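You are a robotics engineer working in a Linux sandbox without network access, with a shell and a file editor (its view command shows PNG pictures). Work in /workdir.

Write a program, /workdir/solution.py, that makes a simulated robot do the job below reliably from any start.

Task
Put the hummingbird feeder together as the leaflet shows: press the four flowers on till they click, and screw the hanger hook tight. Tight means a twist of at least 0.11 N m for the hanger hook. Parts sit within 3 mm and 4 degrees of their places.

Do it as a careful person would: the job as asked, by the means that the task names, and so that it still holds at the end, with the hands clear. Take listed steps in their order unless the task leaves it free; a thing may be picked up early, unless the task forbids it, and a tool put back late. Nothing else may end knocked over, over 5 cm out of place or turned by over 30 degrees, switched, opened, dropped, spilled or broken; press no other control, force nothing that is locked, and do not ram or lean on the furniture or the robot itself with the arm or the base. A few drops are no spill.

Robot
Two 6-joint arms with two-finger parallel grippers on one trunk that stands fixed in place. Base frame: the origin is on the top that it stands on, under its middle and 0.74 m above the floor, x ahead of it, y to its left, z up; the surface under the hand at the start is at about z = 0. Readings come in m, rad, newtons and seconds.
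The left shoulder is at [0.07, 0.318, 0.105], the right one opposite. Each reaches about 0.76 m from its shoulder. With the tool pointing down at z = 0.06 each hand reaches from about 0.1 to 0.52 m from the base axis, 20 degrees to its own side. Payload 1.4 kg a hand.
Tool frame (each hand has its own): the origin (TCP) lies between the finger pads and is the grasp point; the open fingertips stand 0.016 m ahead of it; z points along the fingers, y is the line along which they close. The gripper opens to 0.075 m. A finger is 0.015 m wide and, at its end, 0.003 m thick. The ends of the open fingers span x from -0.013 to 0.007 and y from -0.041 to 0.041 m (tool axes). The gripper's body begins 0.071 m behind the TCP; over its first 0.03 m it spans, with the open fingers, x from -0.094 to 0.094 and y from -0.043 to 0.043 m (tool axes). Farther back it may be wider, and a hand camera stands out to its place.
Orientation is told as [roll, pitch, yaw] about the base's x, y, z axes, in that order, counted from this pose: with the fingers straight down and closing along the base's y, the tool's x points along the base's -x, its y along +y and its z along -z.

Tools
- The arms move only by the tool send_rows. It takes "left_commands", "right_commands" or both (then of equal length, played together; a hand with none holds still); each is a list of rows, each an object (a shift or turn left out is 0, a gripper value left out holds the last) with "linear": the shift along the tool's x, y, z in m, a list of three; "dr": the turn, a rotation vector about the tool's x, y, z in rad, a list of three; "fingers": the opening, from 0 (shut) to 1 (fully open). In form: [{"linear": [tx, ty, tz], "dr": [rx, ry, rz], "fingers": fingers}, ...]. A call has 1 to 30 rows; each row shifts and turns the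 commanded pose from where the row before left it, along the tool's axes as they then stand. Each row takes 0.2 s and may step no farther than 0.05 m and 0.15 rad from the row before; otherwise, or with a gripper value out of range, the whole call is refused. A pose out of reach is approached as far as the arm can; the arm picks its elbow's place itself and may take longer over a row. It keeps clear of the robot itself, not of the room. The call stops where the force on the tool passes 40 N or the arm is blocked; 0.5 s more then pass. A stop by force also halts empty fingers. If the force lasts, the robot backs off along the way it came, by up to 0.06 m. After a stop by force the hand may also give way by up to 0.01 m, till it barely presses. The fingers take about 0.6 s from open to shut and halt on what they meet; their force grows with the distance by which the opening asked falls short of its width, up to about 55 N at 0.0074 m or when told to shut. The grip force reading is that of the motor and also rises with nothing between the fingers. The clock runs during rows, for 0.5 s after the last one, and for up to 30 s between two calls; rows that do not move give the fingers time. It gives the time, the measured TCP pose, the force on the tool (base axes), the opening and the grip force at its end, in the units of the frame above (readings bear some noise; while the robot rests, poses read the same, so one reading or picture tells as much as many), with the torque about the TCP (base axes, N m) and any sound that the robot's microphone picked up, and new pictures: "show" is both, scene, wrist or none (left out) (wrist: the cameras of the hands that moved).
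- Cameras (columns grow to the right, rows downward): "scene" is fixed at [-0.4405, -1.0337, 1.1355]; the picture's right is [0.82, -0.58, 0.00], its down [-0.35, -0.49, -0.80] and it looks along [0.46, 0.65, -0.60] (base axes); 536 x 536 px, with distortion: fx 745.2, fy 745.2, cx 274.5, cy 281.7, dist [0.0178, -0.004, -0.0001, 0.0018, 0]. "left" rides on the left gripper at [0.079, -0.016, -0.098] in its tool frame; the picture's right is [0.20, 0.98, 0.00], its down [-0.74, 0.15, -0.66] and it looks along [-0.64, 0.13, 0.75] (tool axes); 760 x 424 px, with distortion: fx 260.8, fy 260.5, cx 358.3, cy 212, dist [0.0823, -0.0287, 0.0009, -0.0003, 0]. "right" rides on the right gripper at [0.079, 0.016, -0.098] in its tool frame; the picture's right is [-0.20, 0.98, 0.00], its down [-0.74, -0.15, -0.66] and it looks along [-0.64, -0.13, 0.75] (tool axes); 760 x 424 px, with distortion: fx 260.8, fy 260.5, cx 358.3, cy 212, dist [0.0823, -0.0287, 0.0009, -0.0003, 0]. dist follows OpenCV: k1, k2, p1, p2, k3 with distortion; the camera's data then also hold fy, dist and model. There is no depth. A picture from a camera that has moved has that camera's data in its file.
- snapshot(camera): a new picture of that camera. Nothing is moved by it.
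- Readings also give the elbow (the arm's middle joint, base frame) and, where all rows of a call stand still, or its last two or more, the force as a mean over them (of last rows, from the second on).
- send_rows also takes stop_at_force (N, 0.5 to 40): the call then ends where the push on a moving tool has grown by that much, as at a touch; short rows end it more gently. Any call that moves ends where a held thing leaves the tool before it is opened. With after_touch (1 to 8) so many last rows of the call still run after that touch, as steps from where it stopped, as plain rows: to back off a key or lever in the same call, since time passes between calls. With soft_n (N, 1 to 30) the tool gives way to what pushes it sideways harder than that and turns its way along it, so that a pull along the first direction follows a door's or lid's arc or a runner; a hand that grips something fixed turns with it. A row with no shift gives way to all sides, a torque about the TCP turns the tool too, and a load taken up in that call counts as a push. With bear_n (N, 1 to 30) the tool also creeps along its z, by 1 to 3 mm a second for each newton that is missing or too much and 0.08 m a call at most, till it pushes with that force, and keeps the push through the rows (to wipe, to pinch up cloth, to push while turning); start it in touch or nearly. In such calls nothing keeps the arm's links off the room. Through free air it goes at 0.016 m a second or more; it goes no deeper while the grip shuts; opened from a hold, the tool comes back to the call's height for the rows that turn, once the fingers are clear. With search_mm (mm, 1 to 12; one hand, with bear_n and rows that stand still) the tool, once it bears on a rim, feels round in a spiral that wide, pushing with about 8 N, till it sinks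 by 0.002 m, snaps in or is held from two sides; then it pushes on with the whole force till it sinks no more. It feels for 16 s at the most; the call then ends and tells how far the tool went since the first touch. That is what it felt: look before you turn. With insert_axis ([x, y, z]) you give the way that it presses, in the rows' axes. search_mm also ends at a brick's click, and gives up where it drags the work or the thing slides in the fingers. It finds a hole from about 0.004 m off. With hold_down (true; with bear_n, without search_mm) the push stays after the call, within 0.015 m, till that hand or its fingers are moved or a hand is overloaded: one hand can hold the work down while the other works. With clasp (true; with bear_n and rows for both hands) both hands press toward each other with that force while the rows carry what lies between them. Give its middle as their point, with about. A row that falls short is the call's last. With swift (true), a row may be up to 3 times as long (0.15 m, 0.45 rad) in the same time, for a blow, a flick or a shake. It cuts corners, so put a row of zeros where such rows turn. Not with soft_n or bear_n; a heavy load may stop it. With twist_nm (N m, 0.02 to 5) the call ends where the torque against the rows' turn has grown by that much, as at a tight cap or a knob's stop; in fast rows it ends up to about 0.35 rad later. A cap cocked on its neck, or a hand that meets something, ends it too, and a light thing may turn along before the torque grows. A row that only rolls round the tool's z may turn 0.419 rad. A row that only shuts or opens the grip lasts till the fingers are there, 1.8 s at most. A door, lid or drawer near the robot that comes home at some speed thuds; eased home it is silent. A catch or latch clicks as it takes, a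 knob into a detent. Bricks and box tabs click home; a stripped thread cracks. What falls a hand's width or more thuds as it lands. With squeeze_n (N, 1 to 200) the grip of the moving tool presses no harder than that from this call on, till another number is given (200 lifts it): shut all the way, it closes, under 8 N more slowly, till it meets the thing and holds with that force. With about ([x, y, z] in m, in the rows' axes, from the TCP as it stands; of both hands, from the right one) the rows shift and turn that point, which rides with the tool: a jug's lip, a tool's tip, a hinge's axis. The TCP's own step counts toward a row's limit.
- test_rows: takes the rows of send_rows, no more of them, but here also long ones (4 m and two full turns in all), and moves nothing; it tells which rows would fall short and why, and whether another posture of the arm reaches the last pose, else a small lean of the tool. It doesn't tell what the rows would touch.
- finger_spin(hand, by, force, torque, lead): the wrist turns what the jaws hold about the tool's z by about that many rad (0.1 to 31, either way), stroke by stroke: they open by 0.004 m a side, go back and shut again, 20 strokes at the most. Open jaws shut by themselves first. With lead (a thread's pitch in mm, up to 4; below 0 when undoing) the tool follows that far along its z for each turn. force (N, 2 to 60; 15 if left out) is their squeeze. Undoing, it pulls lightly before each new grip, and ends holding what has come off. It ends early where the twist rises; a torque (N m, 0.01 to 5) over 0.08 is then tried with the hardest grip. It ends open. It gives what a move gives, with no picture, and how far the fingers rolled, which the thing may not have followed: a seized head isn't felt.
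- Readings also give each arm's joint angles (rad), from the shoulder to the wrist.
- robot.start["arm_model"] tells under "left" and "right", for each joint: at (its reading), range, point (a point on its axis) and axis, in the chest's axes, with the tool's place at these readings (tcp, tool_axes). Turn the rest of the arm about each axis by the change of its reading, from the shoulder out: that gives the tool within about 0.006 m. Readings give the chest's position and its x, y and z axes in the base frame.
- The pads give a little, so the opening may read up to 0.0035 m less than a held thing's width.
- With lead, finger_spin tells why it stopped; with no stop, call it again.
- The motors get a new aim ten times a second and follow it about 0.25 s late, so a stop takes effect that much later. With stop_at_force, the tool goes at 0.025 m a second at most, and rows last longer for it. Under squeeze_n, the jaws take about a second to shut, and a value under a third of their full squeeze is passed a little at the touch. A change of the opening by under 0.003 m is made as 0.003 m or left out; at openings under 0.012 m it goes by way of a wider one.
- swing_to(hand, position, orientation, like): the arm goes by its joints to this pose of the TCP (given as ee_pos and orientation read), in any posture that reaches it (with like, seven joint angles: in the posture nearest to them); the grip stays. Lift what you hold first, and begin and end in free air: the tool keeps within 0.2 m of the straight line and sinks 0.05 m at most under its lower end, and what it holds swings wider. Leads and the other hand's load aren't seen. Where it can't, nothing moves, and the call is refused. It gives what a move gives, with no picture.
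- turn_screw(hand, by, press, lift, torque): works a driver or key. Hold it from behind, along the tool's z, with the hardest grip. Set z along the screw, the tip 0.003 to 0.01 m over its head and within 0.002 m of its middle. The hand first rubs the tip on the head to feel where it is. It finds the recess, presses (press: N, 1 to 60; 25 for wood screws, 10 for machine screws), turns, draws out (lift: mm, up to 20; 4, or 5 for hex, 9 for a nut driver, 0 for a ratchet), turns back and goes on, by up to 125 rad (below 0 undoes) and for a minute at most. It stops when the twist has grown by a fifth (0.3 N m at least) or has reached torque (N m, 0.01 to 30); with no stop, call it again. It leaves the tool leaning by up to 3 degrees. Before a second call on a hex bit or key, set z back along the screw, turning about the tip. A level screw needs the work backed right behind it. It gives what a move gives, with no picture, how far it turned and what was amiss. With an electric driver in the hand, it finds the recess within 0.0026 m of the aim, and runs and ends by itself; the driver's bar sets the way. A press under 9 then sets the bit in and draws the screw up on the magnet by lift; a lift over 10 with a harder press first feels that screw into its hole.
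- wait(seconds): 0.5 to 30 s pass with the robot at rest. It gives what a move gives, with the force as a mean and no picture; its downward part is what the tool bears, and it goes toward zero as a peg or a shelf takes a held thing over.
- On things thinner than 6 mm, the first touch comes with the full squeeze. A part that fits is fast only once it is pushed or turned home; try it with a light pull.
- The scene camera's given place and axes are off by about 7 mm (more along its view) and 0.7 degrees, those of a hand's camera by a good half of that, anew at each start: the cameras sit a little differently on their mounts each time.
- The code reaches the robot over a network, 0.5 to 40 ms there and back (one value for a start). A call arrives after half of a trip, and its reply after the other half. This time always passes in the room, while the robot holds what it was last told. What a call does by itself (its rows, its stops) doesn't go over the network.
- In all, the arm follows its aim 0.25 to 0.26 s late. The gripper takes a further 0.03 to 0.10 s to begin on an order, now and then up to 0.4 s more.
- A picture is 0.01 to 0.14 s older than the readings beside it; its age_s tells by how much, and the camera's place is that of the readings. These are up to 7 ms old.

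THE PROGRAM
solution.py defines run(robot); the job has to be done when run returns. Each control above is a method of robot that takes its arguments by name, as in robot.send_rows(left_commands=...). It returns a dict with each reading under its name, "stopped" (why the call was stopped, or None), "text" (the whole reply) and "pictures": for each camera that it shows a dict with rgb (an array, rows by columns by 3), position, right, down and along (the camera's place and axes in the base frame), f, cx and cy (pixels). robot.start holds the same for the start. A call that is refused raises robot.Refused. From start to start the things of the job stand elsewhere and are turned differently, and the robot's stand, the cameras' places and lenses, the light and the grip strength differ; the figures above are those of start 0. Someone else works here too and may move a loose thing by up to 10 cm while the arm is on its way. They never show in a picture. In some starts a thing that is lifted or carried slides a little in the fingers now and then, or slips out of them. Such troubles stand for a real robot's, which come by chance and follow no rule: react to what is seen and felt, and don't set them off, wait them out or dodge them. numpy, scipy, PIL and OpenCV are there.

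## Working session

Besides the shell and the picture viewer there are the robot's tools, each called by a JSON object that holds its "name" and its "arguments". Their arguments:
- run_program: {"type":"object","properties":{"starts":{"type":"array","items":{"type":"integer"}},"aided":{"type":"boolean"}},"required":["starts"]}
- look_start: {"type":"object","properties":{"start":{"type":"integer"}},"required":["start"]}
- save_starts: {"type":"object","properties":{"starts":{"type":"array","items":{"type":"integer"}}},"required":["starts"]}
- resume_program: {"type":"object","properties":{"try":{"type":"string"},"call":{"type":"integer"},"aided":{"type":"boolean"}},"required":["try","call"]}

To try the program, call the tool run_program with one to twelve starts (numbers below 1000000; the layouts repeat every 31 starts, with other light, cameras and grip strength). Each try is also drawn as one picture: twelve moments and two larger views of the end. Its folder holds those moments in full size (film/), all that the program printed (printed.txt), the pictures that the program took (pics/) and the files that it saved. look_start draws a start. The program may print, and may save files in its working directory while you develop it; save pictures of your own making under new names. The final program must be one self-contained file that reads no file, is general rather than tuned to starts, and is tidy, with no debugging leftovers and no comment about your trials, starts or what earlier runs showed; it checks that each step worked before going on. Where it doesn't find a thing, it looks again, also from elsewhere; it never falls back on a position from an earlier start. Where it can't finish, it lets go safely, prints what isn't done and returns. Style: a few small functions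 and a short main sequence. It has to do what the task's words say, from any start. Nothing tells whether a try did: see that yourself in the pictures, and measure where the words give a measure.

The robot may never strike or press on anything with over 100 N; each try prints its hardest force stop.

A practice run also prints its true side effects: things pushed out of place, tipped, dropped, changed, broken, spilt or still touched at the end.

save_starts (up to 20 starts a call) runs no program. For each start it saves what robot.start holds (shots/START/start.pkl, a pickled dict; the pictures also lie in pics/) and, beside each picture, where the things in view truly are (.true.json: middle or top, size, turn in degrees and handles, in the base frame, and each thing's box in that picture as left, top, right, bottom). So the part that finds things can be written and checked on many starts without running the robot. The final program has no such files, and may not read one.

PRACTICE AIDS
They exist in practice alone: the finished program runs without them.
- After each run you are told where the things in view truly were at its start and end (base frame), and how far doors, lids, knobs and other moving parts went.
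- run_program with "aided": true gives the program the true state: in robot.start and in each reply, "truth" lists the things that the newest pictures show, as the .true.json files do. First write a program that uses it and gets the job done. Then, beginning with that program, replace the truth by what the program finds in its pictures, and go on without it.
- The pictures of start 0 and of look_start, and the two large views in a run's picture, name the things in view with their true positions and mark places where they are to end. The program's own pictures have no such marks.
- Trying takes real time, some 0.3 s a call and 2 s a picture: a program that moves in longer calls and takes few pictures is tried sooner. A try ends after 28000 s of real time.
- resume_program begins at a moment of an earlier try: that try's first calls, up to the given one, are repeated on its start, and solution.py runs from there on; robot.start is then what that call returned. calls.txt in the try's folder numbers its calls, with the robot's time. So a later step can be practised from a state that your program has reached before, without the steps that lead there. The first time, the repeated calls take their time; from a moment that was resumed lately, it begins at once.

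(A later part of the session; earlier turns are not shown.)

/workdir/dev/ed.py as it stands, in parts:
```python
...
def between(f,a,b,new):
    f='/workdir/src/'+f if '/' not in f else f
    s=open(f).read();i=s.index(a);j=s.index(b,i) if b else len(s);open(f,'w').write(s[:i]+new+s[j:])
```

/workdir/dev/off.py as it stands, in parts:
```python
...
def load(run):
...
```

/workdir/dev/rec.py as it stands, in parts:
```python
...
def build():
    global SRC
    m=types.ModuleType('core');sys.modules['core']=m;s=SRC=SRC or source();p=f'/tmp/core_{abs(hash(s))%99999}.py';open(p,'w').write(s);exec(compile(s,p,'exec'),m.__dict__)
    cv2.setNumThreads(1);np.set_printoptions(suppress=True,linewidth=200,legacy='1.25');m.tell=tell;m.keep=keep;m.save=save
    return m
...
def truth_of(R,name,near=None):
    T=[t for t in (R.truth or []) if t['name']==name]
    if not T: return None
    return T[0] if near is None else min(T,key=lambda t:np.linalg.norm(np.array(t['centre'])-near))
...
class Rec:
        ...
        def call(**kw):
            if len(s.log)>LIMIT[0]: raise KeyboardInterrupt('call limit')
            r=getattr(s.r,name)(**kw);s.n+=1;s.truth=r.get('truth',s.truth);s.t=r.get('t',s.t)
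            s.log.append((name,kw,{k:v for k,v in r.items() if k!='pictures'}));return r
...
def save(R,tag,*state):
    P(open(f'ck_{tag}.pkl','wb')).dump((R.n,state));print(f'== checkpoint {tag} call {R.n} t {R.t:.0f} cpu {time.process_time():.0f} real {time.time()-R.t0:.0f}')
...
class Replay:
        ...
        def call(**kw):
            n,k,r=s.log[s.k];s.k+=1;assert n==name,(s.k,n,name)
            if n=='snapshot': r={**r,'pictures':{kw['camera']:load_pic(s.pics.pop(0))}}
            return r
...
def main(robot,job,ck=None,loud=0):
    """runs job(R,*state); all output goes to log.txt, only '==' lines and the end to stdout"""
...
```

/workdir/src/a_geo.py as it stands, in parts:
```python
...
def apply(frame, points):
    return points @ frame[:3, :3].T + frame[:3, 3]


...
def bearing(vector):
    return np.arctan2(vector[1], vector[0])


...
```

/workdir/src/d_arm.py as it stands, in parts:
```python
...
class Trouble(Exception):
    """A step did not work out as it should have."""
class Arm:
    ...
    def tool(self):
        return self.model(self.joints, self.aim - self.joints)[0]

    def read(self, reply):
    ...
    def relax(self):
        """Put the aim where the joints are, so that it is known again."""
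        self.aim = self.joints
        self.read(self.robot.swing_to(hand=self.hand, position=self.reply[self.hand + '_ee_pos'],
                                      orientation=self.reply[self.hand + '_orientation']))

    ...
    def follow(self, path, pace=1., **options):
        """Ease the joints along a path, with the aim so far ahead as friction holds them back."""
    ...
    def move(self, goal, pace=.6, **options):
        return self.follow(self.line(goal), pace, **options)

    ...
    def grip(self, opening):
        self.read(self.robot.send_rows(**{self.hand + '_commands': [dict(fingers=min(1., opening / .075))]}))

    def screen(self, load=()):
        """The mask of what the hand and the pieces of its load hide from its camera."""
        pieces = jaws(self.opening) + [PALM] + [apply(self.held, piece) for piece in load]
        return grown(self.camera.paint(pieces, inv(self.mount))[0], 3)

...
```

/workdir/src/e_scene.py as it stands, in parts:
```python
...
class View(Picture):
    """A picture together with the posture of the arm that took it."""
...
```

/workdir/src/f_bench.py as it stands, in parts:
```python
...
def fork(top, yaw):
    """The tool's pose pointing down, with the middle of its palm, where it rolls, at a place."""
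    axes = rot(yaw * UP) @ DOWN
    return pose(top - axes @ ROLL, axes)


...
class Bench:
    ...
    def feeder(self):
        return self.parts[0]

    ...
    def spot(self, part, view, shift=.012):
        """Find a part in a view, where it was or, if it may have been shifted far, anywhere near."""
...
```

```bash
cd /workdir; cat dev/rec.py dev/at.py dev/fo.py dev/u3.py dev/ed.py; cat runs/021_start29/log.txt | tail -60; ls runs/021_start29
```

```text
"""dev wrapper: logs every call; builds the module from src"""
import os
os.environ.setdefault('OPENBLAS_NUM_THREADS','1')
import glob,pickle,time,sys,types,re,io
import numpy as np,cv2
def source(dev=True):
    s=''.join(open(f).read() for f in sorted(glob.glob('/workdir/src/*.py')))
    return s if dev else ''.join(l for l in s.splitlines(True) if '# DEV' not in l)
SRC=None
def build():
    global SRC
    m=types.ModuleType('core');sys.modules['core']=m;s=SRC=SRC or source();p=f'/tmp/core_{abs(hash(s))%99999}.py';open(p,'w').write(s);exec(compile(s,p,'exec'),m.__dict__)
    cv2.setNumThreads(1);np.set_printoptions(suppress=True,linewidth=200,legacy='1.25');m.tell=tell;m.keep=keep;m.save=save
    return m
CUR=None;LIMIT=[1100];N=[0];SHOTS=[]
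def truth_of(R,name,near=None):
    T=[t for t in (R.truth or []) if t['name']==name]
    if not T: return None
    return T[0] if near is None else min(T,key=lambda t:np.linalg.norm(np.array(t['centre'])-near))
def tell(arm,tag,goal,part=None,seat=None):
    import core as C
    R=arm.robot;e=C.gap(goal,arm.tool);r=arm.reply;h=arm.hand;x=''
    if part is not None and R.truth:
        est=(arm.tool@arm.held if arm.held is not None else part.pose)[:3,3];t=truth_of(R,part.shape.name,est);d=truth_of(R,'nectar dish')
        if t:
            x=f"| true z {t['foot_top_z'][0]*1e3:.0f} tilt {t['tilt']}"
            if d and seat is not None:
                o=np.array(t['centre'])-d['centre'];c=truth_of(R,'feeder cover')
                if np.hypot(*seat[:2])>.01 and c: o=min((np.array(t['centre'])-c['centre']-.0476*C.heading(np.radians(c['yaw']+45+90*k)) for k in range(4)),key=lambda v:np.hypot(*v[:2]))
                x+=f" off {(o[:2]*1e3).round().astype(int)} dish {d['centre'][:2]} t{d['tilt']}"
    snd=[l for l in r['text'].split('\n') if not l.startswith(('left_','right_','chest','t:','left joints','right joints'))]
    print(f"  [{R.n} {R.t:.0f}s] {tag} e{(e[:3]*1e3).round(1)} {np.degrees(np.linalg.norm(e[3:])):.1f}d f{np.round(r[h+'_contact_force']).astype(int)} w{arm.opening*1e3:.1f}",x,*snd)
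def keep(view,tag):
    import core as C
    R=view.dev_rows;uv=R[:,6:8]
    if not len(uv): return
    b=np.array([*np.maximum(uv.min(0)-15,0),*(uv.max(0)+15)]).astype(int)
    im=view.data['rgb'][b[1]:b[3],b[0]:b[2],::-1];k=min(470/im.shape[1],330/im.shape[0]);im=cv2.resize(im,None,fx=k,fy=k,interpolation=cv2.INTER_CUBIC)
    for q,o in zip(uv,R[:,5]): cv2.circle(im,tuple(np.round((q-b[:2])*k+(k-1)/2).astype(int)),1,(0,255,0) if abs(o)<1 else (255,0,0),-1)
    cv2.putText(im,f'{view.arm.robot.n} {tag}',(3,14),0,.5,(255,255,255));N[0]+=1;cv2.imwrite(f'fit{N[0]:03d}_{tag}.jpg',im)
class Rec:
    def __init__(s,robot,n=0):
        global CUR;CUR=s
        s.r=robot;s.start=robot.start;s.n0=n;s.Refused=robot.Refused;s.log=[];s.t0=time.time();s.truth=robot.start.get('truth');s.t=robot.start.get('t');s.n=n
    def __getattr__(s,name):
        if name.startswith('__'): raise AttributeError(name)
        def call(**kw):
            if len(s.log)>LIMIT[0]: raise KeyboardInterrupt('call limit')
            r=getattr(s.r,name)(**kw);s.n+=1;s.truth=r.get('truth',s.truth);s.t=r.get('t',s.t)
            s.log.append((name,kw,{k:v for k,v in r.items() if k!='pictures'}));return r
        return call
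    def dump(s): open('core.txt','w').write(SRC);pickle.dump(({k:v for k,v in s.start.items() if k!='pictures'},s.log),open('log.pkl','wb'))
SHAPES=('DISH','RING','COVER','FLOWER','MOAT','HOOK','STANDING')
class P(pickle.Pickler):
    def persistent_id(s,o):
        import core
        if type(o) is core.Picture: return ('cam',{k:(v if k!='rgb' else None) for k,v in o.data.items()})
        if isinstance(o,Rec): return 'robot'
        for n in SHAPES:
            if o is getattr(core,n): return n
class U(pickle.Unpickler):
    def persistent_load(s,k):
        import core
        if isinstance(k,tuple): return core.Picture({**k[1],'rgb':np.zeros((424,760,3),np.uint8)})
        return s.robot if k=='robot' else getattr(core,k)
def save(R,tag,*state):
    P(open(f'ck_{tag}.pkl','wb')).dump((R.n,state));print(f'== checkpoint {tag} call {R.n} t {R.t:.0f} cpu {time.process_time():.0f} real {time.time()-R.t0:.0f}')
def restore(R,path):
    u=U(open(path,'rb'));u.robot=R;R.n,state=u.load();return state
class Replay:
    """a robot that answers from a run's log"""
    class Refused(Exception): pass
    def __init__(s,run):
        s.start,s.log=pickle.load(open(run+'/log.pkl','rb'));s.k=0
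        s.start['pictures']={h:load_pic(f'{run}/pics/000_{h}.png') for h in('left','right') if os.path.exists(f'{run}/pics/000_{h}.png')}
        s.pics=[f for f in sorted(glob.glob(run+'/pics/*.png'),key=lambda f:int(os.path.basename(f).split('_')[0])) if not os.path.basename(f).startswith('000')]
    def __getattr__(s,name):
        if name.startswith('__'): raise AttributeError(name)
        def call(**kw):
            n,k,r=s.log[s.k];s.k+=1;assert n==name,(s.k,n,name)
            if n=='snapshot': r={**r,'pictures':{kw['camera']:load_pic(s.pics.pop(0))}}
            return r
        return call
def load_pic(f):
    import json
    d=json.load(open(f[:-4]+'.json'));d['rgb']=cv2.imread(f)[:,:,::-1].copy();d['file']=f;return d

def main(robot,job,ck=None,loud=0):
    """runs job(R,*state); all output goes to log.txt, only '==' lines and the end to stdout"""
    import contextlib,traceback
    R=Rec(robot);state=restore(R,ck) if ck else ();out=io.StringIO()
    try:
        with contextlib.redirect_stdout(out): job(R,*state)
    except BaseException as e: out.write(traceback.format_exc())
    finally:
        R.dump();T=out.getvalue();open('log.txt','w').write(T);L=T.strip().split('\n')
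        print(' '.join(l.split()[2]+'@'+l.split()[4] for l in L if l.startswith('== check')));print('\n'.join(l[:170] for l in L[-2:]))
def report(B):
    import core as C
    for p in B.parts:
        t=truth_of(CUR,p.shape.name,p.pose[:3,3]);c=C.apply(p.pose,.0585*C.UP) if p.shape is C.HOOK else p.pose[:3,3]
        if t: print(p.shape.name[-5:],((c-t['centre'])[:2]*1e3).round(),end='; ')
    print()
"""python dev/at.py RUN CALL...: pickles the program's Bench and innermost locals just before call CALL+1"""
import sys,os,io,contextlib;sys.path.insert(0,'/workdir/dev');import rec,pickle,numpy as np
run=os.path.abspath(sys.argv[1]);calls=[int(c) for c in sys.argv[2:]];os.makedirs('/tmp/rp',exist_ok=True);os.chdir('/tmp/rp')
rec.SRC=open(run+'/core.txt').read();G={};exec(open(run+'/solution.py').read(),G);import core as C
L=[];old=C.View.locate
def loc(s,shape,guess,doubt,turns=None):
    r=old(s,shape,guess,doubt,turns);by=sys._getframe(1).f_code.co_name
    if by!='search': L.append(dict(n=rec.CUR.n,file=s.data['file'],by=by,name=shape.name,layers=shape.layers if shape.name=='feeder' else 0,holes=shape.holes,sign=shape.sign,eye=s.eye,guess=guess,doubt=doubt,turns=turns,hidden=np.packbits(s.hidden>0),q=r.quality,frame=r.frame,opening=s.opening,truth=rec.CUR.truth,mount=s.arm.mount))
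    return r
C.View.locate=loc
oldread=C.Arm.read
def read(s,reply):
    oldread(s,reply)
    if rec.CUR.n in calls:
        f=sys._getframe(1);loc={}
        while f:
            for k,v in f.f_locals.items():
                if isinstance(v,(C.Bench,C.Arm,C.Part,C.Plan,np.ndarray,float)): loc.setdefault(k,v)
            f=f.f_back
        rec.P(open(f'{run}/ck_{rec.CUR.n}.pkl','wb')).dump((rec.CUR.n,loc));print('saved',rec.CUR.n,list(loc),file=sys.stderr)
C.Arm.read=read
try:
    with contextlib.redirect_stdout(io.StringIO()): G['run'](rec.Replay(run))
except Exception as e: print(repr(e))
pickle.dump(L,open(run+'/fits.pkl','wb'))
"""offline fits"""
import sys,pickle,glob;sys.path.insert(0,'/workdir/dev')
import rec
C=rec.build();from core import *
from mont import montage
class FV(View):
    eye=None
    def __init__(s,e):
        Picture.__init__(s,rec.load_pic(e['file']));s.eye=e['eye'];s.arm=s.joints=s.lead=None
        s.hidden=np.unpackbits(e['hidden'])[:424*760].reshape(424,760).astype(np.float32)
def fits(*runs): return [e for r in runs for f in sorted(glob.glob(f'/workdir/runs/{r}/fits.pkl')) for e in pickle.load(open(f,'rb'))]
def draw(c,tag='',W=620,H=420):
    R=c.dev_rows;uv=R[:,6:8];b=np.array([*np.maximum(uv.min(0)-12,0),*(uv.max(0)+12)]).astype(int)
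    im=c.data['rgb'][b[1]:b[3],b[0]:b[2],::-1];k=min(W/im.shape[1],H/im.shape[0]);im=cv2.resize(im,None,fx=k,fy=k,interpolation=cv2.INTER_CUBIC)
    for q,o in zip(uv,R[:,5]): cv2.circle(im,tuple(np.round((q-b[:2])*k+(k-1)/2).astype(int)),1,(0,255,0) if abs(o)<1 else (255,0,0),-1)
    cv2.putText(im,tag,(3,14),0,.5,(255,255,255));return im
from fo import *
class F: pass
def trace(run,lo,hi):
    st,log=pickle.load(open(run+'/log.pkl','rb'));R=rec.Replay(run);arms={h:Arm(R,h) for h in('left','right')};T={h:a.chain(a.joints)[0] for h,a in arms.items()}
    for n,(m,kw,r) in enumerate(log):
        if m in('send_rows','wait'):
            for h,a in arms.items():
                q=a.joints;a0=a.aim
                for row in kw.get(h+'_commands',[]):
                    T[h]=T[h]@pose(row.get('linear',(0,0,0)),rot(row.get('dr',(0,0,0))));a.aim=a.invert(a.chain,T[h],a.aim)
                a.read(r)
                if lo<=n+1<=hi and (h+'_commands' in kw or abs(a.joints-q).max()>3e-4): print(n+1,m[:4],'%2d'%len(kw.get(h+'_commands',[])),'da',*['%4.0f'%x for x in (a.aim-a0)*1e3],' dq',*['%4.0f'%x for x in (a.joints-q)*1e3],' lead',*['%4.0f'%x for x in (a.aim-a.joints)*1e3])
if __name__=='__main__':
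    trace('/workdir/runs/010_start1',122,135);print();trace('/workdir/runs/010_start1',265,275);print();trace('/workdir/runs/010_start14',176,190);print();trace('/workdir/runs/010_start22',128,141)
def sub(f,a,b,n=1):
    f='/workdir/src/'+f if '/' not in f else f
    s=open(f).read();assert a in s,(f,a);open(f,'w').write(s.replace(a,b,n))
def between(f,a,b,new):
    f='/workdir/src/'+f if '/' not in f else f
    s=open(f).read();i=s.index(a);j=s.index(b,i) if b else len(s);open(f,'w').write(s[:i]+new+s[j:])
 take hanger hook right cost 0.69 pitch 20 [-0.21 -0.12  2.04  0.85  1.54 -0.16]
   vantage [0. 0. 0.] -0.98
   spot hanger hook 0.89 0.89 [ 1.5 -3.5 -1.5]
  [202 297s] down 27 e[-0.5 -0.7 -0.8] 0.3d f[-1 -2  2] w45.1 
  [203 298s] down 13 e[-0.  -0.6 -0.8] 0.4d f[-1 -2  4] w45.1 
  [204 300s] down 0 e[ 0.2 -0.2 -0. ] 0.3d f[ 2 -2  3] w45.1 
  [205 301s] shut e[ 0.  -0.1 -0.8] 0.2d f[ 2 -1  4] w3.1 
   vantage [0.   0.06 0.  ] -0.62
   held 0.96 [  0.9   0.5  -0.   -2.1 -11.   -3.8]
   spot feeder 0.72 0.72 [0.2 1.5 1.9]
   held 0.86 [   0.2   -0.1   -0.   -65.6   17.8 -183.9]
   spot feeder 0.84 0.84 [-0.5 -2.3 -0.1]
  [218 317s] down 4 e[-1.1 -1.  -2. ] 0.6d f[4 2 4] w3.1 | true z 98 tilt 0 off [-2 -1] dish [0.255, -0.177] t0
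  [219 319s] down -4 e[-2.6 -2.1  4.1] 0.4d f[3 0 8] w3.1 | true z 96 tilt 0 off [-3 -2] dish [0.255, -0.177] t0
   held 0.9 [ 0.3  0.  -0.4 -6.1 19.7 -6. ]
   spot feeder 0.83 0.83 [ 0.   0.5 -0.3]
   offset [-2.4 -2.6 94.8]
   held 0.9 [ -0.1   0.1   0.2 -11.8   2.8 -28. ]
   spot feeder 0.83 0.83 [1.1 0.4 0.6]
  [227 326s] down 5 e[-1.4 -1.3 -4. ] 0.9d f[5 2 4] w3.1 | true z 96 tilt 1 off [-2 -1] dish [0.255, -0.177] t0
  [228 327s] down -4 e[-2.6 -1.   3.2] 0.3d f[ 3  2 10] w3.1 | true z 95 tilt 1 off [-2  1] dish [0.254, -0.178] t1
   held 0.89 [ 0.7  0.4 -0.4  0.4  3.2 16.5]
   spot feeder 0.86 0.86 [-2.7 -0.1  1.3]
   offset [ 0.2  0.3 92.1]
   held 0.81 [ 0.4 -0.5 -0.5 41.3 -5.6 81.4]
   spot feeder 0.89 0.89 [ 1.6 -0.2 -0.8]
   offset [-0.3  0.3 92.7]
  [233 333s] turned e[ 1.2 -1.1  1.3] 5.9d f[-1 -4 -3] w3.1 | true z 94 tilt 1 off [-2  1] dish [0.255, -0.178] t1
== checkpoint on call 233 t 333 cpu 2 real 104
(([0.255, -0.178], 157.0, 0, 0.094), ([0.255, -0.178], 61.0, 0))
(([0.255, -0.178], 157.0, 0, 0.094), ([0.255, -0.178], 61.0, 0)) [ 0.58 -0.17  1.85  1.43  1.56  0.9 ]
   spot feeder 0.7 0.7 [-1.9 -0.5  0.1]
== checkpoint fork call 239 t 340 cpu 3 real 114
sign 1.0
  [240 341s] down -1 e[-2.  -2.2  0.3] 0.5d f[0 2 7] w74.6 
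  [241 342s] down -8 e[-1.8 -1.9  7.5] 0.5d f[ 1 -1 13] w74.4 
touch -0.000529671441914091
stroke 0 0.006 [0.5, 1.3, 0.7] (([0.255, -0.177], 153.0, 0, 0.094), ([0.255, -0.177], 61.0, 0))
  q 1.29 lag 30 0.13 1.2 (([0.255, -0.177], 153.0, 0, 0.094), ([0.255, -0.177], 61.0, 0)) []
  q 1.57 lag 31 0.12 1.7 (([0.255, -0.177], 141.0, 0, 0.094), ([0.255, -0.177], 61.0, 0)) []
   spot feeder 0.83 0.83 [2.6 3.8 0.8]
(([0.255, -0.177], 141.0, 0, 0.094), ([0.255, -0.177], 61.0, 0))
== checkpoint s0 call 253 t 362 cpu 3 real 152
  [254 364s] down 21 e[10.4  7.8 19.8] 6.4d f[-2 -3 -4] w74.6  stops so far: 1, the hardest at 40 N
touch 0.04039777104861672
stroke 1 0.0005 [0.1, 1.1, 0.8] (([0.259, -0.172], 131.0, 1, 0.094), ([0.258, -0.171], 58.0, 1))
[]
Traceback (most recent call last):
  File "/workdir/dev/rec.py", line 93, in main
    with contextlib.redirect_stdout(out): job(R,*state)
                                          ~~~^^^^^^^^^^
  File "solution.py", line 23, in job
    t=arm.send([np.r_[arm.aim[:5],x] for x in np.linspace(arm.aim[5],q,5)[1:]],rest=2)
  File "/tmp/core_5872.py", line 467, in send
    raise Trouble(f'the {self.hand} arm was stopped: {reason}')
core.Trouble: the right arm was stopped: stopped in row 2 (right hand): the held thing left the tool; the commanded pose is now the measured one
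calls.txt
ck_fork.pkl
ck_on.pkl
ck_s0.pkl
core.txt
film
film.png
fit001_spot89.jpg
fit002_held96.jpg
fit003_spot72.jpg
fit004_held86.jpg
fit005_spot84.jpg
fit006_held90.jpg
fit007_spot83.jpg
fit008_held90.jpg
fit009_spot83.jpg
fit010_held89.jpg
fit011_spot86.jpg
fit012_held81.jpg
fit013_spot89.jpg
fit014_spot70.jpg
fit015_spot83.jpg
log.pkl
log.txt
pics
printed.txt
solution.py
```

```bash
cd /workdir; cat > /tmp/t.py <<'E'
import sys;sys.path.insert(0,'/workdir/dev')
import pickle
st,log=pickle.load(open('/workdir/runs/021_start29/log.pkl','rb'))
for n,(m,kw,r) in enumerate(log):
    n+=193
    if n>=238:
        k=kw.get('right_commands',[])
        print(n,m,len(k),[x.get('fingers') for x in k if 'fingers' in x],r.get('t'),r.get('right_ee_pos'),r.get('right_orientation'),r.get('right_contact_force'),r.get('right_moment'),r.get('right_grip_width'),r.get('right_grasp_force'),r.get('right_joint angles'),r.get('stopped'))
print(log[-1][2]['text'])
print(st['arm_model']['right'])
E
python /tmp/t.py; tail -30 runs/021_start29/printed.txt; tail -22 runs/021_start29/calls.txt | cut -c1-200
```

```text
238 wait 0 [] 339.6 [0.2106, -0.157, 0.1566] [0.028, -0.005, -0.319] [-1.6, 0.6, 2.8] [-0.01, -0.1, -0.03] 0.0746 0.0 [0.581, -0.169, 0.0, 1.854, 1.431, 1.557, 0.901] None
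239 snapshot 0 [] None None None None None None None None None
240 send_rows 4 [] 341.2 [0.2094, -0.1578, 0.1492] [0.024, 0.007, -0.318] [0.3, 2.3, 6.9] [-0.22, -0.21, -0.09] 0.0746 0.2 [0.576, -0.169, 0.0, 1.885, 1.41, 1.55, 0.894] None
241 send_rows 4 [] 342.5 [0.2091, -0.1567, 0.149] [0.024, 0.005, -0.314] [1.3, -0.6, 13.0] [-0.26, -0.57, 0.01] 0.0744 0.1 [0.581, -0.169, 0.0, 1.887, 1.408, 1.55, 0.897] None
242 send_rows 4 [] 343.8 [0.2085, -0.1575, 0.1482] [0.021, 0.009, -0.321] [-0.1, -0.8, 15.0] [-0.15, -0.8, 0.01] 0.0746 0.0 [0.579, -0.168, 0.0, 1.888, 1.412, 1.552, 0.901] None
243 send_rows 1 [0.0] 344.8 [0.2114, -0.1565, 0.1491] [0.026, -0.007, -0.321] [0.5, 1.3, 0.7] [-0.13, 0.04, -0.03] 0.006 0.0 [0.583, -0.169, 0.0, 1.883, 1.403, 1.559, 0.904] stopped in row 1 (right hand): the force on the tool passed its limit at 40 N (the readings are from after the stop); the commanded pose is now the measured one
244 send_rows 6 [] 346.5 [0.2198, -0.1418, 0.1496] [0.033, 0.002, -0.681] [0.0, -0.2, 1.2] [-0.19, 0.03, 0.13] 0.006 0.2 [0.585, -0.169, 0.0, 1.883, 1.396, 1.559, 1.265] None
245 send_rows 6 [] 348.2 [0.2295, -0.1329, 0.1502] [0.035, 0.011, -0.955] [1.0, -0.2, 1.7] [-0.12, 0.06, 0.12] 0.0062 0.5 [0.585, -0.169, 0.0, 1.883, 1.393, 1.56, 1.539] None
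246 send_rows 2 [] 349.2 [0.2294, -0.1333, 0.1501] [0.035, 0.01, -0.948] [-0.8, 1.0, 0.6] [-0.05, 0.02, -0.03] 0.006 0.7 [0.583, -0.169, 0.0, 1.883, 1.393, 1.559, 1.532] None
247 send_rows 1 [1.0] 350.3 [0.2295, -0.1334, 0.1501] [0.035, 0.01, -0.95] [0.1, -0.1, 0.7] [-0.07, 0.02, -0.09] 0.0746 0.0 [0.583, -0.169, 0.0, 1.883, 1.393, 1.559, 1.532] None
248 send_rows 3 [] 351.4 [0.2417, -0.1249, 0.1731] [0.113, 0.005, -0.946] [0.3, 0.3, -4.3] [0.05, -0.11, -0.05] 0.0746 0.0 [0.585, -0.171, 0.0, 1.796, 1.403, 1.56, 1.532] None
249 send_rows 30 [] 357.9 [0.2816, -0.2024, 0.176] [-0.126, -0.047, 1.861] [1.7, 1.4, -2.4] [-0.11, 0.04, -0.09] 0.0746 0.0 [0.583, -0.182, 0.0, 1.785, 1.401, 1.562, -1.274] None
250 send_rows 9 [] 360.2 [0.2952, -0.1958, 0.1791] [-0.138, -0.002, 2.206] [0.9, 0.8, -2.8] [-0.08, -0.04, -0.09] 0.0746 0.1 [0.583, -0.185, 0.0, 1.785, 1.401, 1.562, -1.623] None
251 wait 0 [] 361.2 [0.2952, -0.1958, 0.1793] [-0.14, -0.002, 2.206] [0.1, -0.1, -2.7] [-0.07, -0.03, -0.1] 0.0746 0.1 [0.583, -0.185, 0.0, 1.785, 1.401, 1.562, -1.623] None
252 wait 0 [] 362.2 [0.2953, -0.1957, 0.1794] [-0.14, -0.002, 2.206] [1.0, -0.2, -2.1] [-0.07, -0.01, -0.08] 0.0746 0.1 [0.583, -0.185, 0.0, 1.785, 1.401, 1.562, -1.623] None
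253 snapshot 0 [] None None None None None None None None None
254 send_rows 7 [] 364.4 [0.2915, -0.196, 0.1921] [-0.139, 0.002, 2.213] [-2.2, -3.1, -4.1] [0.18, -0.06, 0.03] 0.0746 0.0 [0.592, -0.187, 0.0, 1.735, 1.454, 1.566, -1.621] None
255 send_rows 4 [] 365.7 [0.2912, -0.1961, 0.192] [-0.138, 0.0, 2.213] [1.1, -0.2, 1.6] [0.06, -0.07, 0.01] 0.0746 0.1 [0.592, -0.187, 0.0, 1.737, 1.454, 1.564, -1.621] None
256 send_rows 1 [0.0] 366.8 [0.2882, -0.1984, 0.1904] [-0.122, 0.0, 2.213] [0.1, 1.1, 0.8] [-0.12, -0.01, -0.02] 0.0005 58.2 [0.592, -0.188, 0.0, 1.74, 1.468, 1.566, -1.621] None
257 send_rows 6 [] 368.0 [0.2846, -0.2011, 0.1899] [-0.122, -0.011, 2.115] [0.0, 0.1, 0.8] [0.01, 0.15, -0.08] 0.0 44.1 [0.592, -0.188, 0.0, 1.74, 1.468, 1.566, -1.524] stopped in row 2 (right hand): the held thing left the tool; the commanded pose is now the measured one
258 swing_to 0 [] 368.7 [0.2847, -0.2013, 0.1899] [-0.122, -0.011, 2.114] [0.1, -0.1, 0.5] [0.01, 0.08, -0.05] 0.0 44.0 [0.59, -0.188, 0.0, 1.74, 1.468, 1.566, -1.522] None
t: 368.7
left_ee_pos: [0.2409, 0.3527, 0.1964]
left_orientation: [-0.01, -0.199, 0.302]
left_contact_force: [-0.7, 0.0, 0.2]
left_moment: [0.03, -0.02, 0.03]
left_grip_width: 0.0749
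left_grasp_force: 0.0
left_joint angles: [-0.293, -0.284, 0.0, 1.765, 1.464, 1.562, 0.009]
left_elbow: [0.008, 0.2841, 0.358]
right_ee_pos: [0.2847, -0.2013, 0.1899]
right_orientation: [-0.122, -0.011, 2.114]
right_contact_force: [0.1, -0.1, 0.5]
right_moment: [0.01, 0.08, -0.05]
right_grip_width: 0.0
right_grasp_force: 44.0
right_joint angles: [0.59, -0.188, 0.0, 1.74, 1.468, 1.566, -1.522]
right_elbow: [0.0359, -0.316, 0.3639]
chest position: [0.0, 0.0, 0.1051]
chest axes: [[1.0, 0.0, 0.0], [0.0, 1.0, 0.0], [0.0, 0.0, 1.0]]
stops so far: 1, the hardest at 40 N
{'at': [-1.09048, 0.39724, 0.0, 1.38474, 1.37829, 1.57446, -1.07024], 'range': [[-2.58309, 3.01942], [-1.53589, 2.05949], [0.0, 0.0], [0.03491, 3.05433], [-1.53589, 1.53589], [0.03491, 3.10669], [-2.05949, 2.05949]], 'point': [[0.06, -0.3, -0.0409], [0.0693, -0.3177, 0.0], [0.0693, -0.3177, 0.0], [0.1164, -0.4083, 0.2435], [0.233, -0.6319, 0.2508], [0.2505, -0.6657, 0.1761], [0.2319, -0.6302, 0.1416]], 'axis': [[0.0, 0.0, 1.0], [0.8868, 0.4621, 0.0], [0.0, 0.0, 0.0], [0.8868, 0.4621, 0.0], [0.8868, 0.4621, 0.0], [-0.462, 0.8867, 0.0185], [-0.0118, 0.0147, -0.9998]], 'slides': [False, False, False, False, False, False, False], 'tcp': [0.1863, -0.6274, 0.0111], 'tool_axes': [[-0.9997, 0.0201, 0.0121], [0.0202, 0.9997, 0.0145], [-0.0118, 0.0147, -0.9998]]}
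on@233 fork@239 s0@253
    raise Trouble(f'the {self.hand} arm was stopped: {reason}')
core.Trouble: the right arm was stopped: stopped in row 2 (right hand): the held thing left the tool; the commanded pose is now the measured one
237 338.6 s wait
238 339.6 s wait
239 339.6 s snapshot
240 341.2 s send_rows
241 342.5 s send_rows
242 343.8 s send_rows
243 344.8 s send_rows
244 346.5 s send_rows
245 348.2 s send_rows
246 349.2 s send_rows
247 350.3 s send_rows
248 351.4 s send_rows
249 357.9 s send_rows
250 360.2 s send_rows
251 361.2 s wait
252 362.2 s wait
253 362.2 s snapshot
254 364.4 s send_rows
255 365.7 s send_rows
256 366.8 s send_rows
257 368.0 s send_rows
258 368.7 s swing_to
```

View /workdir/runs/021_start29/film.png

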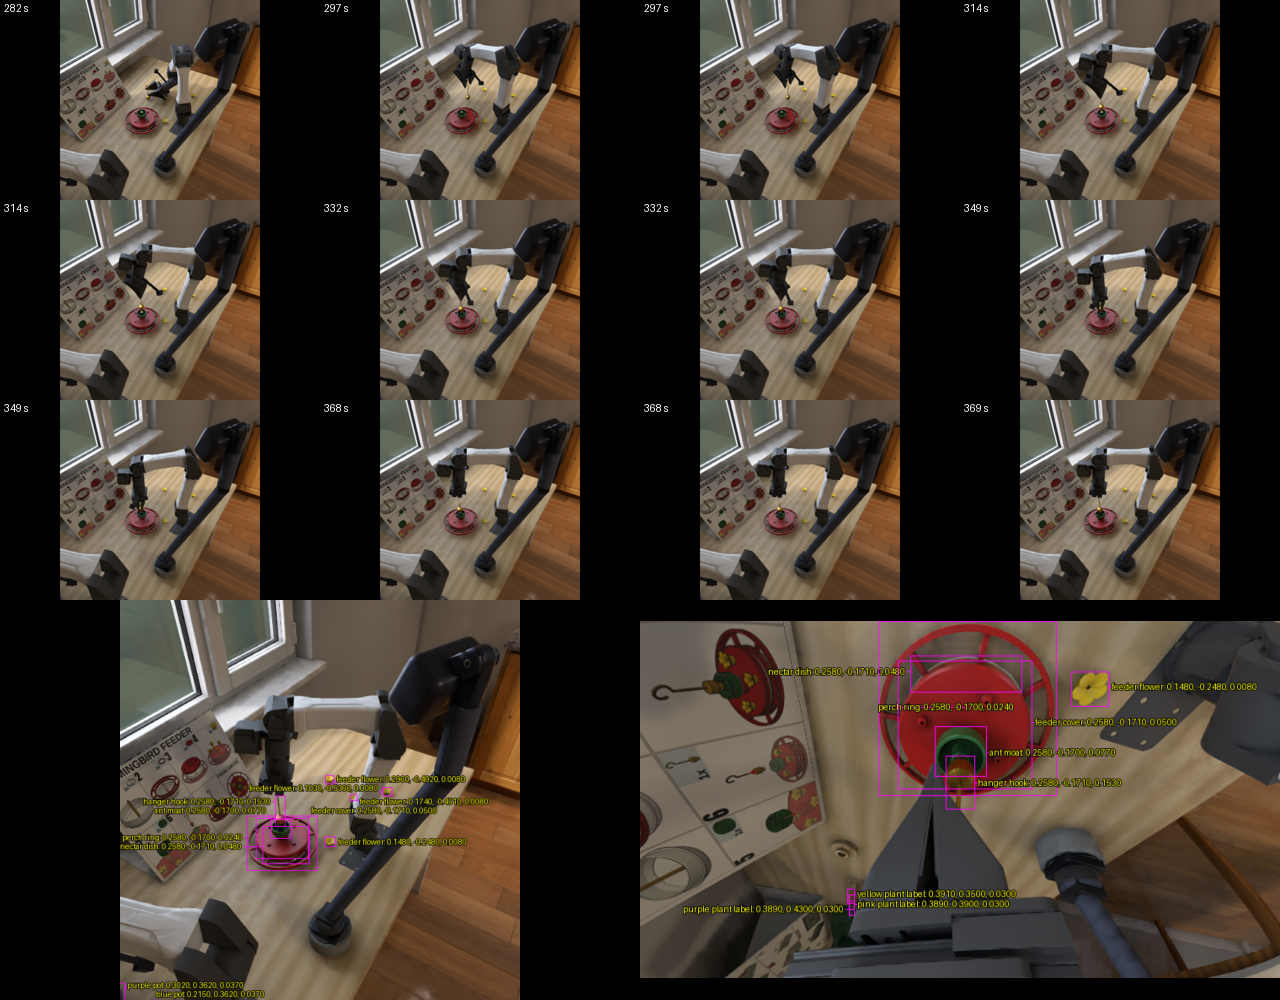

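```bash
cd /workdir; cat > /tmp/e.py <<'E'
import sys;sys.path.insert(0,'/workdir/dev')
from ed import *
between('d_arm.py',"    def send(self, aims","    def follow(",'''    def call(self, rows):
        """Play rows; returns all that the robot told on the way."""
        told = ''
        for first in range(0, len(rows), 30):
            self.read(self.robot.send_rows(**{self.hand + '_commands': rows[first:first + 30]}))
            told += self.reply['text']
            if self.reply['stopped'] or 'out of reach' in self.reply['text']:
                reason = self.reply['stopped'] or 'out of reach'
                print([line for line in self.reply['text'].split('\\n') if 'out of' in line])  # DEV
                self.relax()
                raise Trouble(f'the {self.hand} arm was stopped: {reason}')
        return told

    def send(self, aims, opening=None, rest=1):
        """Lead the joints through these aims."""
        rows = []
        for aim in np.clip(aims, self.limits[:, 0] + .002, self.limits[:, 1] - .002):
            for count in range(2, 200):
                steps = self.rows(np.linspace(self.aim, aim, count))
                if all(norm(step['linear']) < .049 and norm(step['dr']) < .149 for step in steps):
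                    break
            rows, self.aim = rows + steps, aim
        if opening is not None:
            rows[0]['fingers'] = min(1., opening / .075)
        return self.call(rows + [{}] * rest)

''')
between('d_arm.py',"    def grip(self","    def screen(",'''    def grip(self, opening):
        self.call([dict(fingers=min(1., opening / .075))])

''')
E
python /tmp/e.py; cat > solution.py <<'E'
import sys; sys.path.insert(0,'/workdir/dev')
import rec
C=rec.build();from core import *
rec.LIMIT[0]=200
def tr(R): 
    h=rec.truth_of(R,'hanger hook');d=rec.truth_of(R,'nectar dish')
    return (h and (h['centre'][:2],h['yaw'],h['tilt'],h['foot_top_z'][0]),d and (d['centre'][:2],d['yaw'],d['tilt']))
def safe(f,*a,**k):
    try: return f(*a,**k)
    except Trouble as e: print('   !!',e);return ''
def job(R,B,arm):
    sg=1;E=np.eye(6)[5]
    for k in range(9):
        top=apply(B.feeder.pose,.211*UP);yaw=bearing(arm.tool[:,1])-np.pi/2
        arm.move(fork(top+.007*UP,yaw),.3);print('miss',(1e3*(apply(arm.tool,ROLL)-top)).round(1))
        safe(arm.grip,.013);print('  grip',arm.opening,arm.reply[arm.hand+'_contact_force'],tr(R))
        safe(arm.grip,.002)
        print('stroke',k,arm.opening,arm.reply[arm.hand+'_contact_force'],tr(R))
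        q0=arm.joints[5];big=False
        for q in np.arange(q0,1.6,.6)[1:].tolist()+[1.85]:
            t=safe(arm.send,[np.r_[arm.aim[:5],x] for x in np.linspace(arm.aim[5],q,6)[1:]],rest=2)
            lag=(arm.aim-arm.joints)[5]
            print('  q %.2f lag %.0f w %.1f'%(q,1e3*lag,arm.opening*1e3),arm.reply[arm.hand+'_moment'][2],arm.reply[arm.hand+'_contact_force'],tr(R),[l for l in t.split('\n') if 'heard' in l])
            if lag>.04: big=True;break
        safe(arm.send,[np.r_[arm.aim[:5],arm.joints[5]-.1]]);safe(arm.grip,.075)
        safe(arm.follow,[np.r_[arm.joints[:5],-1.57]]);v=View(arm);B.spot(B.feeder,v,.012);print(tr(R));rec.save(R,f's{k}',B,arm)
        if big: break
def run(robot):
    rec.main(robot,job,'/workdir/runs/021_start29/ck_fork.pkl')
E
```

```text
(no output)
```

{"name": "resume_program", "arguments": {"try": "021_start29", "call": 239, "aided": true}}

```text
start 29: the program ran to its end; ended at 579 s after 133 calls; force stops 0; side effects: none; picture: runs/022_start29/film.png
truly, at the start (base frame, m): nectar dish middle [0.307, -0.22, 0.048], turned 62.0 degrees; perch ring middle [0.308, 0.002, 0.006], turned -87.0 degrees; feeder cover middle [0.411, -0.469, 0.015], turned 3.0 degrees; ant moat middle [0.065, -0.089, 0.013], turned -171.0 degrees; feeder flower middle [0.148, -0.248, 0.008], turned -89.0 degrees; feeder flower middle [0.174, -0.451, 0.008], turned 106.0 degrees; feeder flower middle [0.103, -0.536, 0.008], turned 165.0 degrees; feeder flower middle [0.294, -0.484, 0.008], turned 34.0 degrees; hanger hook middle [0.367, 0.19, 0.011], turned -42.0 degrees; yellow plant label middle [0.391, 0.35, 0.03], turned -90.0 degrees; pink plant label middle [0.389, 0.39, 0.03], turned -90.0 degrees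; purple pot middle [0.302, 0.362, 0.037], turned -90.0 degrees; hook block middle [0.416, 0.186, 0.01], turned -102.0 degrees; purple plant label middle [0.389, 0.43, 0.03], turned -90.0 degrees; label stand middle [0.39, 0.41, 0.011], turned -90.0 degrees; blue plant label middle [0.389, 0.47, 0.03], turned -90.0 degrees
truly, at the end (base frame, m): nectar dish middle [0.252, -0.186, 0.048], turned -15.0 degrees; perch ring middle [0.251, -0.186, 0.024], turned -158.0 degrees; feeder cover middle [0.252, -0.186, 0.05], turned -40.0 degrees; ant moat middle [0.252, -0.186, 0.077], turned -17.0 degrees; feeder flower middle [0.148, -0.248, 0.008], turned -89.0 degrees; feeder flower middle [0.174, -0.451, 0.008], turned 106.0 degrees; feeder flower middle [0.103, -0.536, 0.008], turned 165.0 degrees; feeder flower middle [0.296, -0.492, 0.008], turned 13.0 degrees; hanger hook middle [0.252, -0.186, 0.149], turned 109.0 degrees; blue pot middle [0.215, 0.362, 0.037], turned -90.0 degrees; purple pot middle [0.302, 0.362, 0.037], turned -90.0 degrees; pink pot middle [0.215, 0.45, 0.037], turned -90.0 degrees; yellow pot middle [0.302, 0.45, 0.037], turned -90.0 degrees; yellow plant label middle [0.391, 0.35, 0.03], turned -90.0 degrees; pink plant label middle [0.389, 0.39, 0.03], turned -90.0 degrees; purple plant label middle [0.389, 0.43, 0.03], turned -90.0 degrees
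s0@250 s1@265 s2@281 s3@296 s4@312 s5@327 s6@342 s7@357 s8@372
(([0.252, -0.186], 109.0, 0, 0.09), ([0.252, -0.186], -15.0, 0))
== checkpoint s8 call 372 t 579 cpu 3 real 424
```

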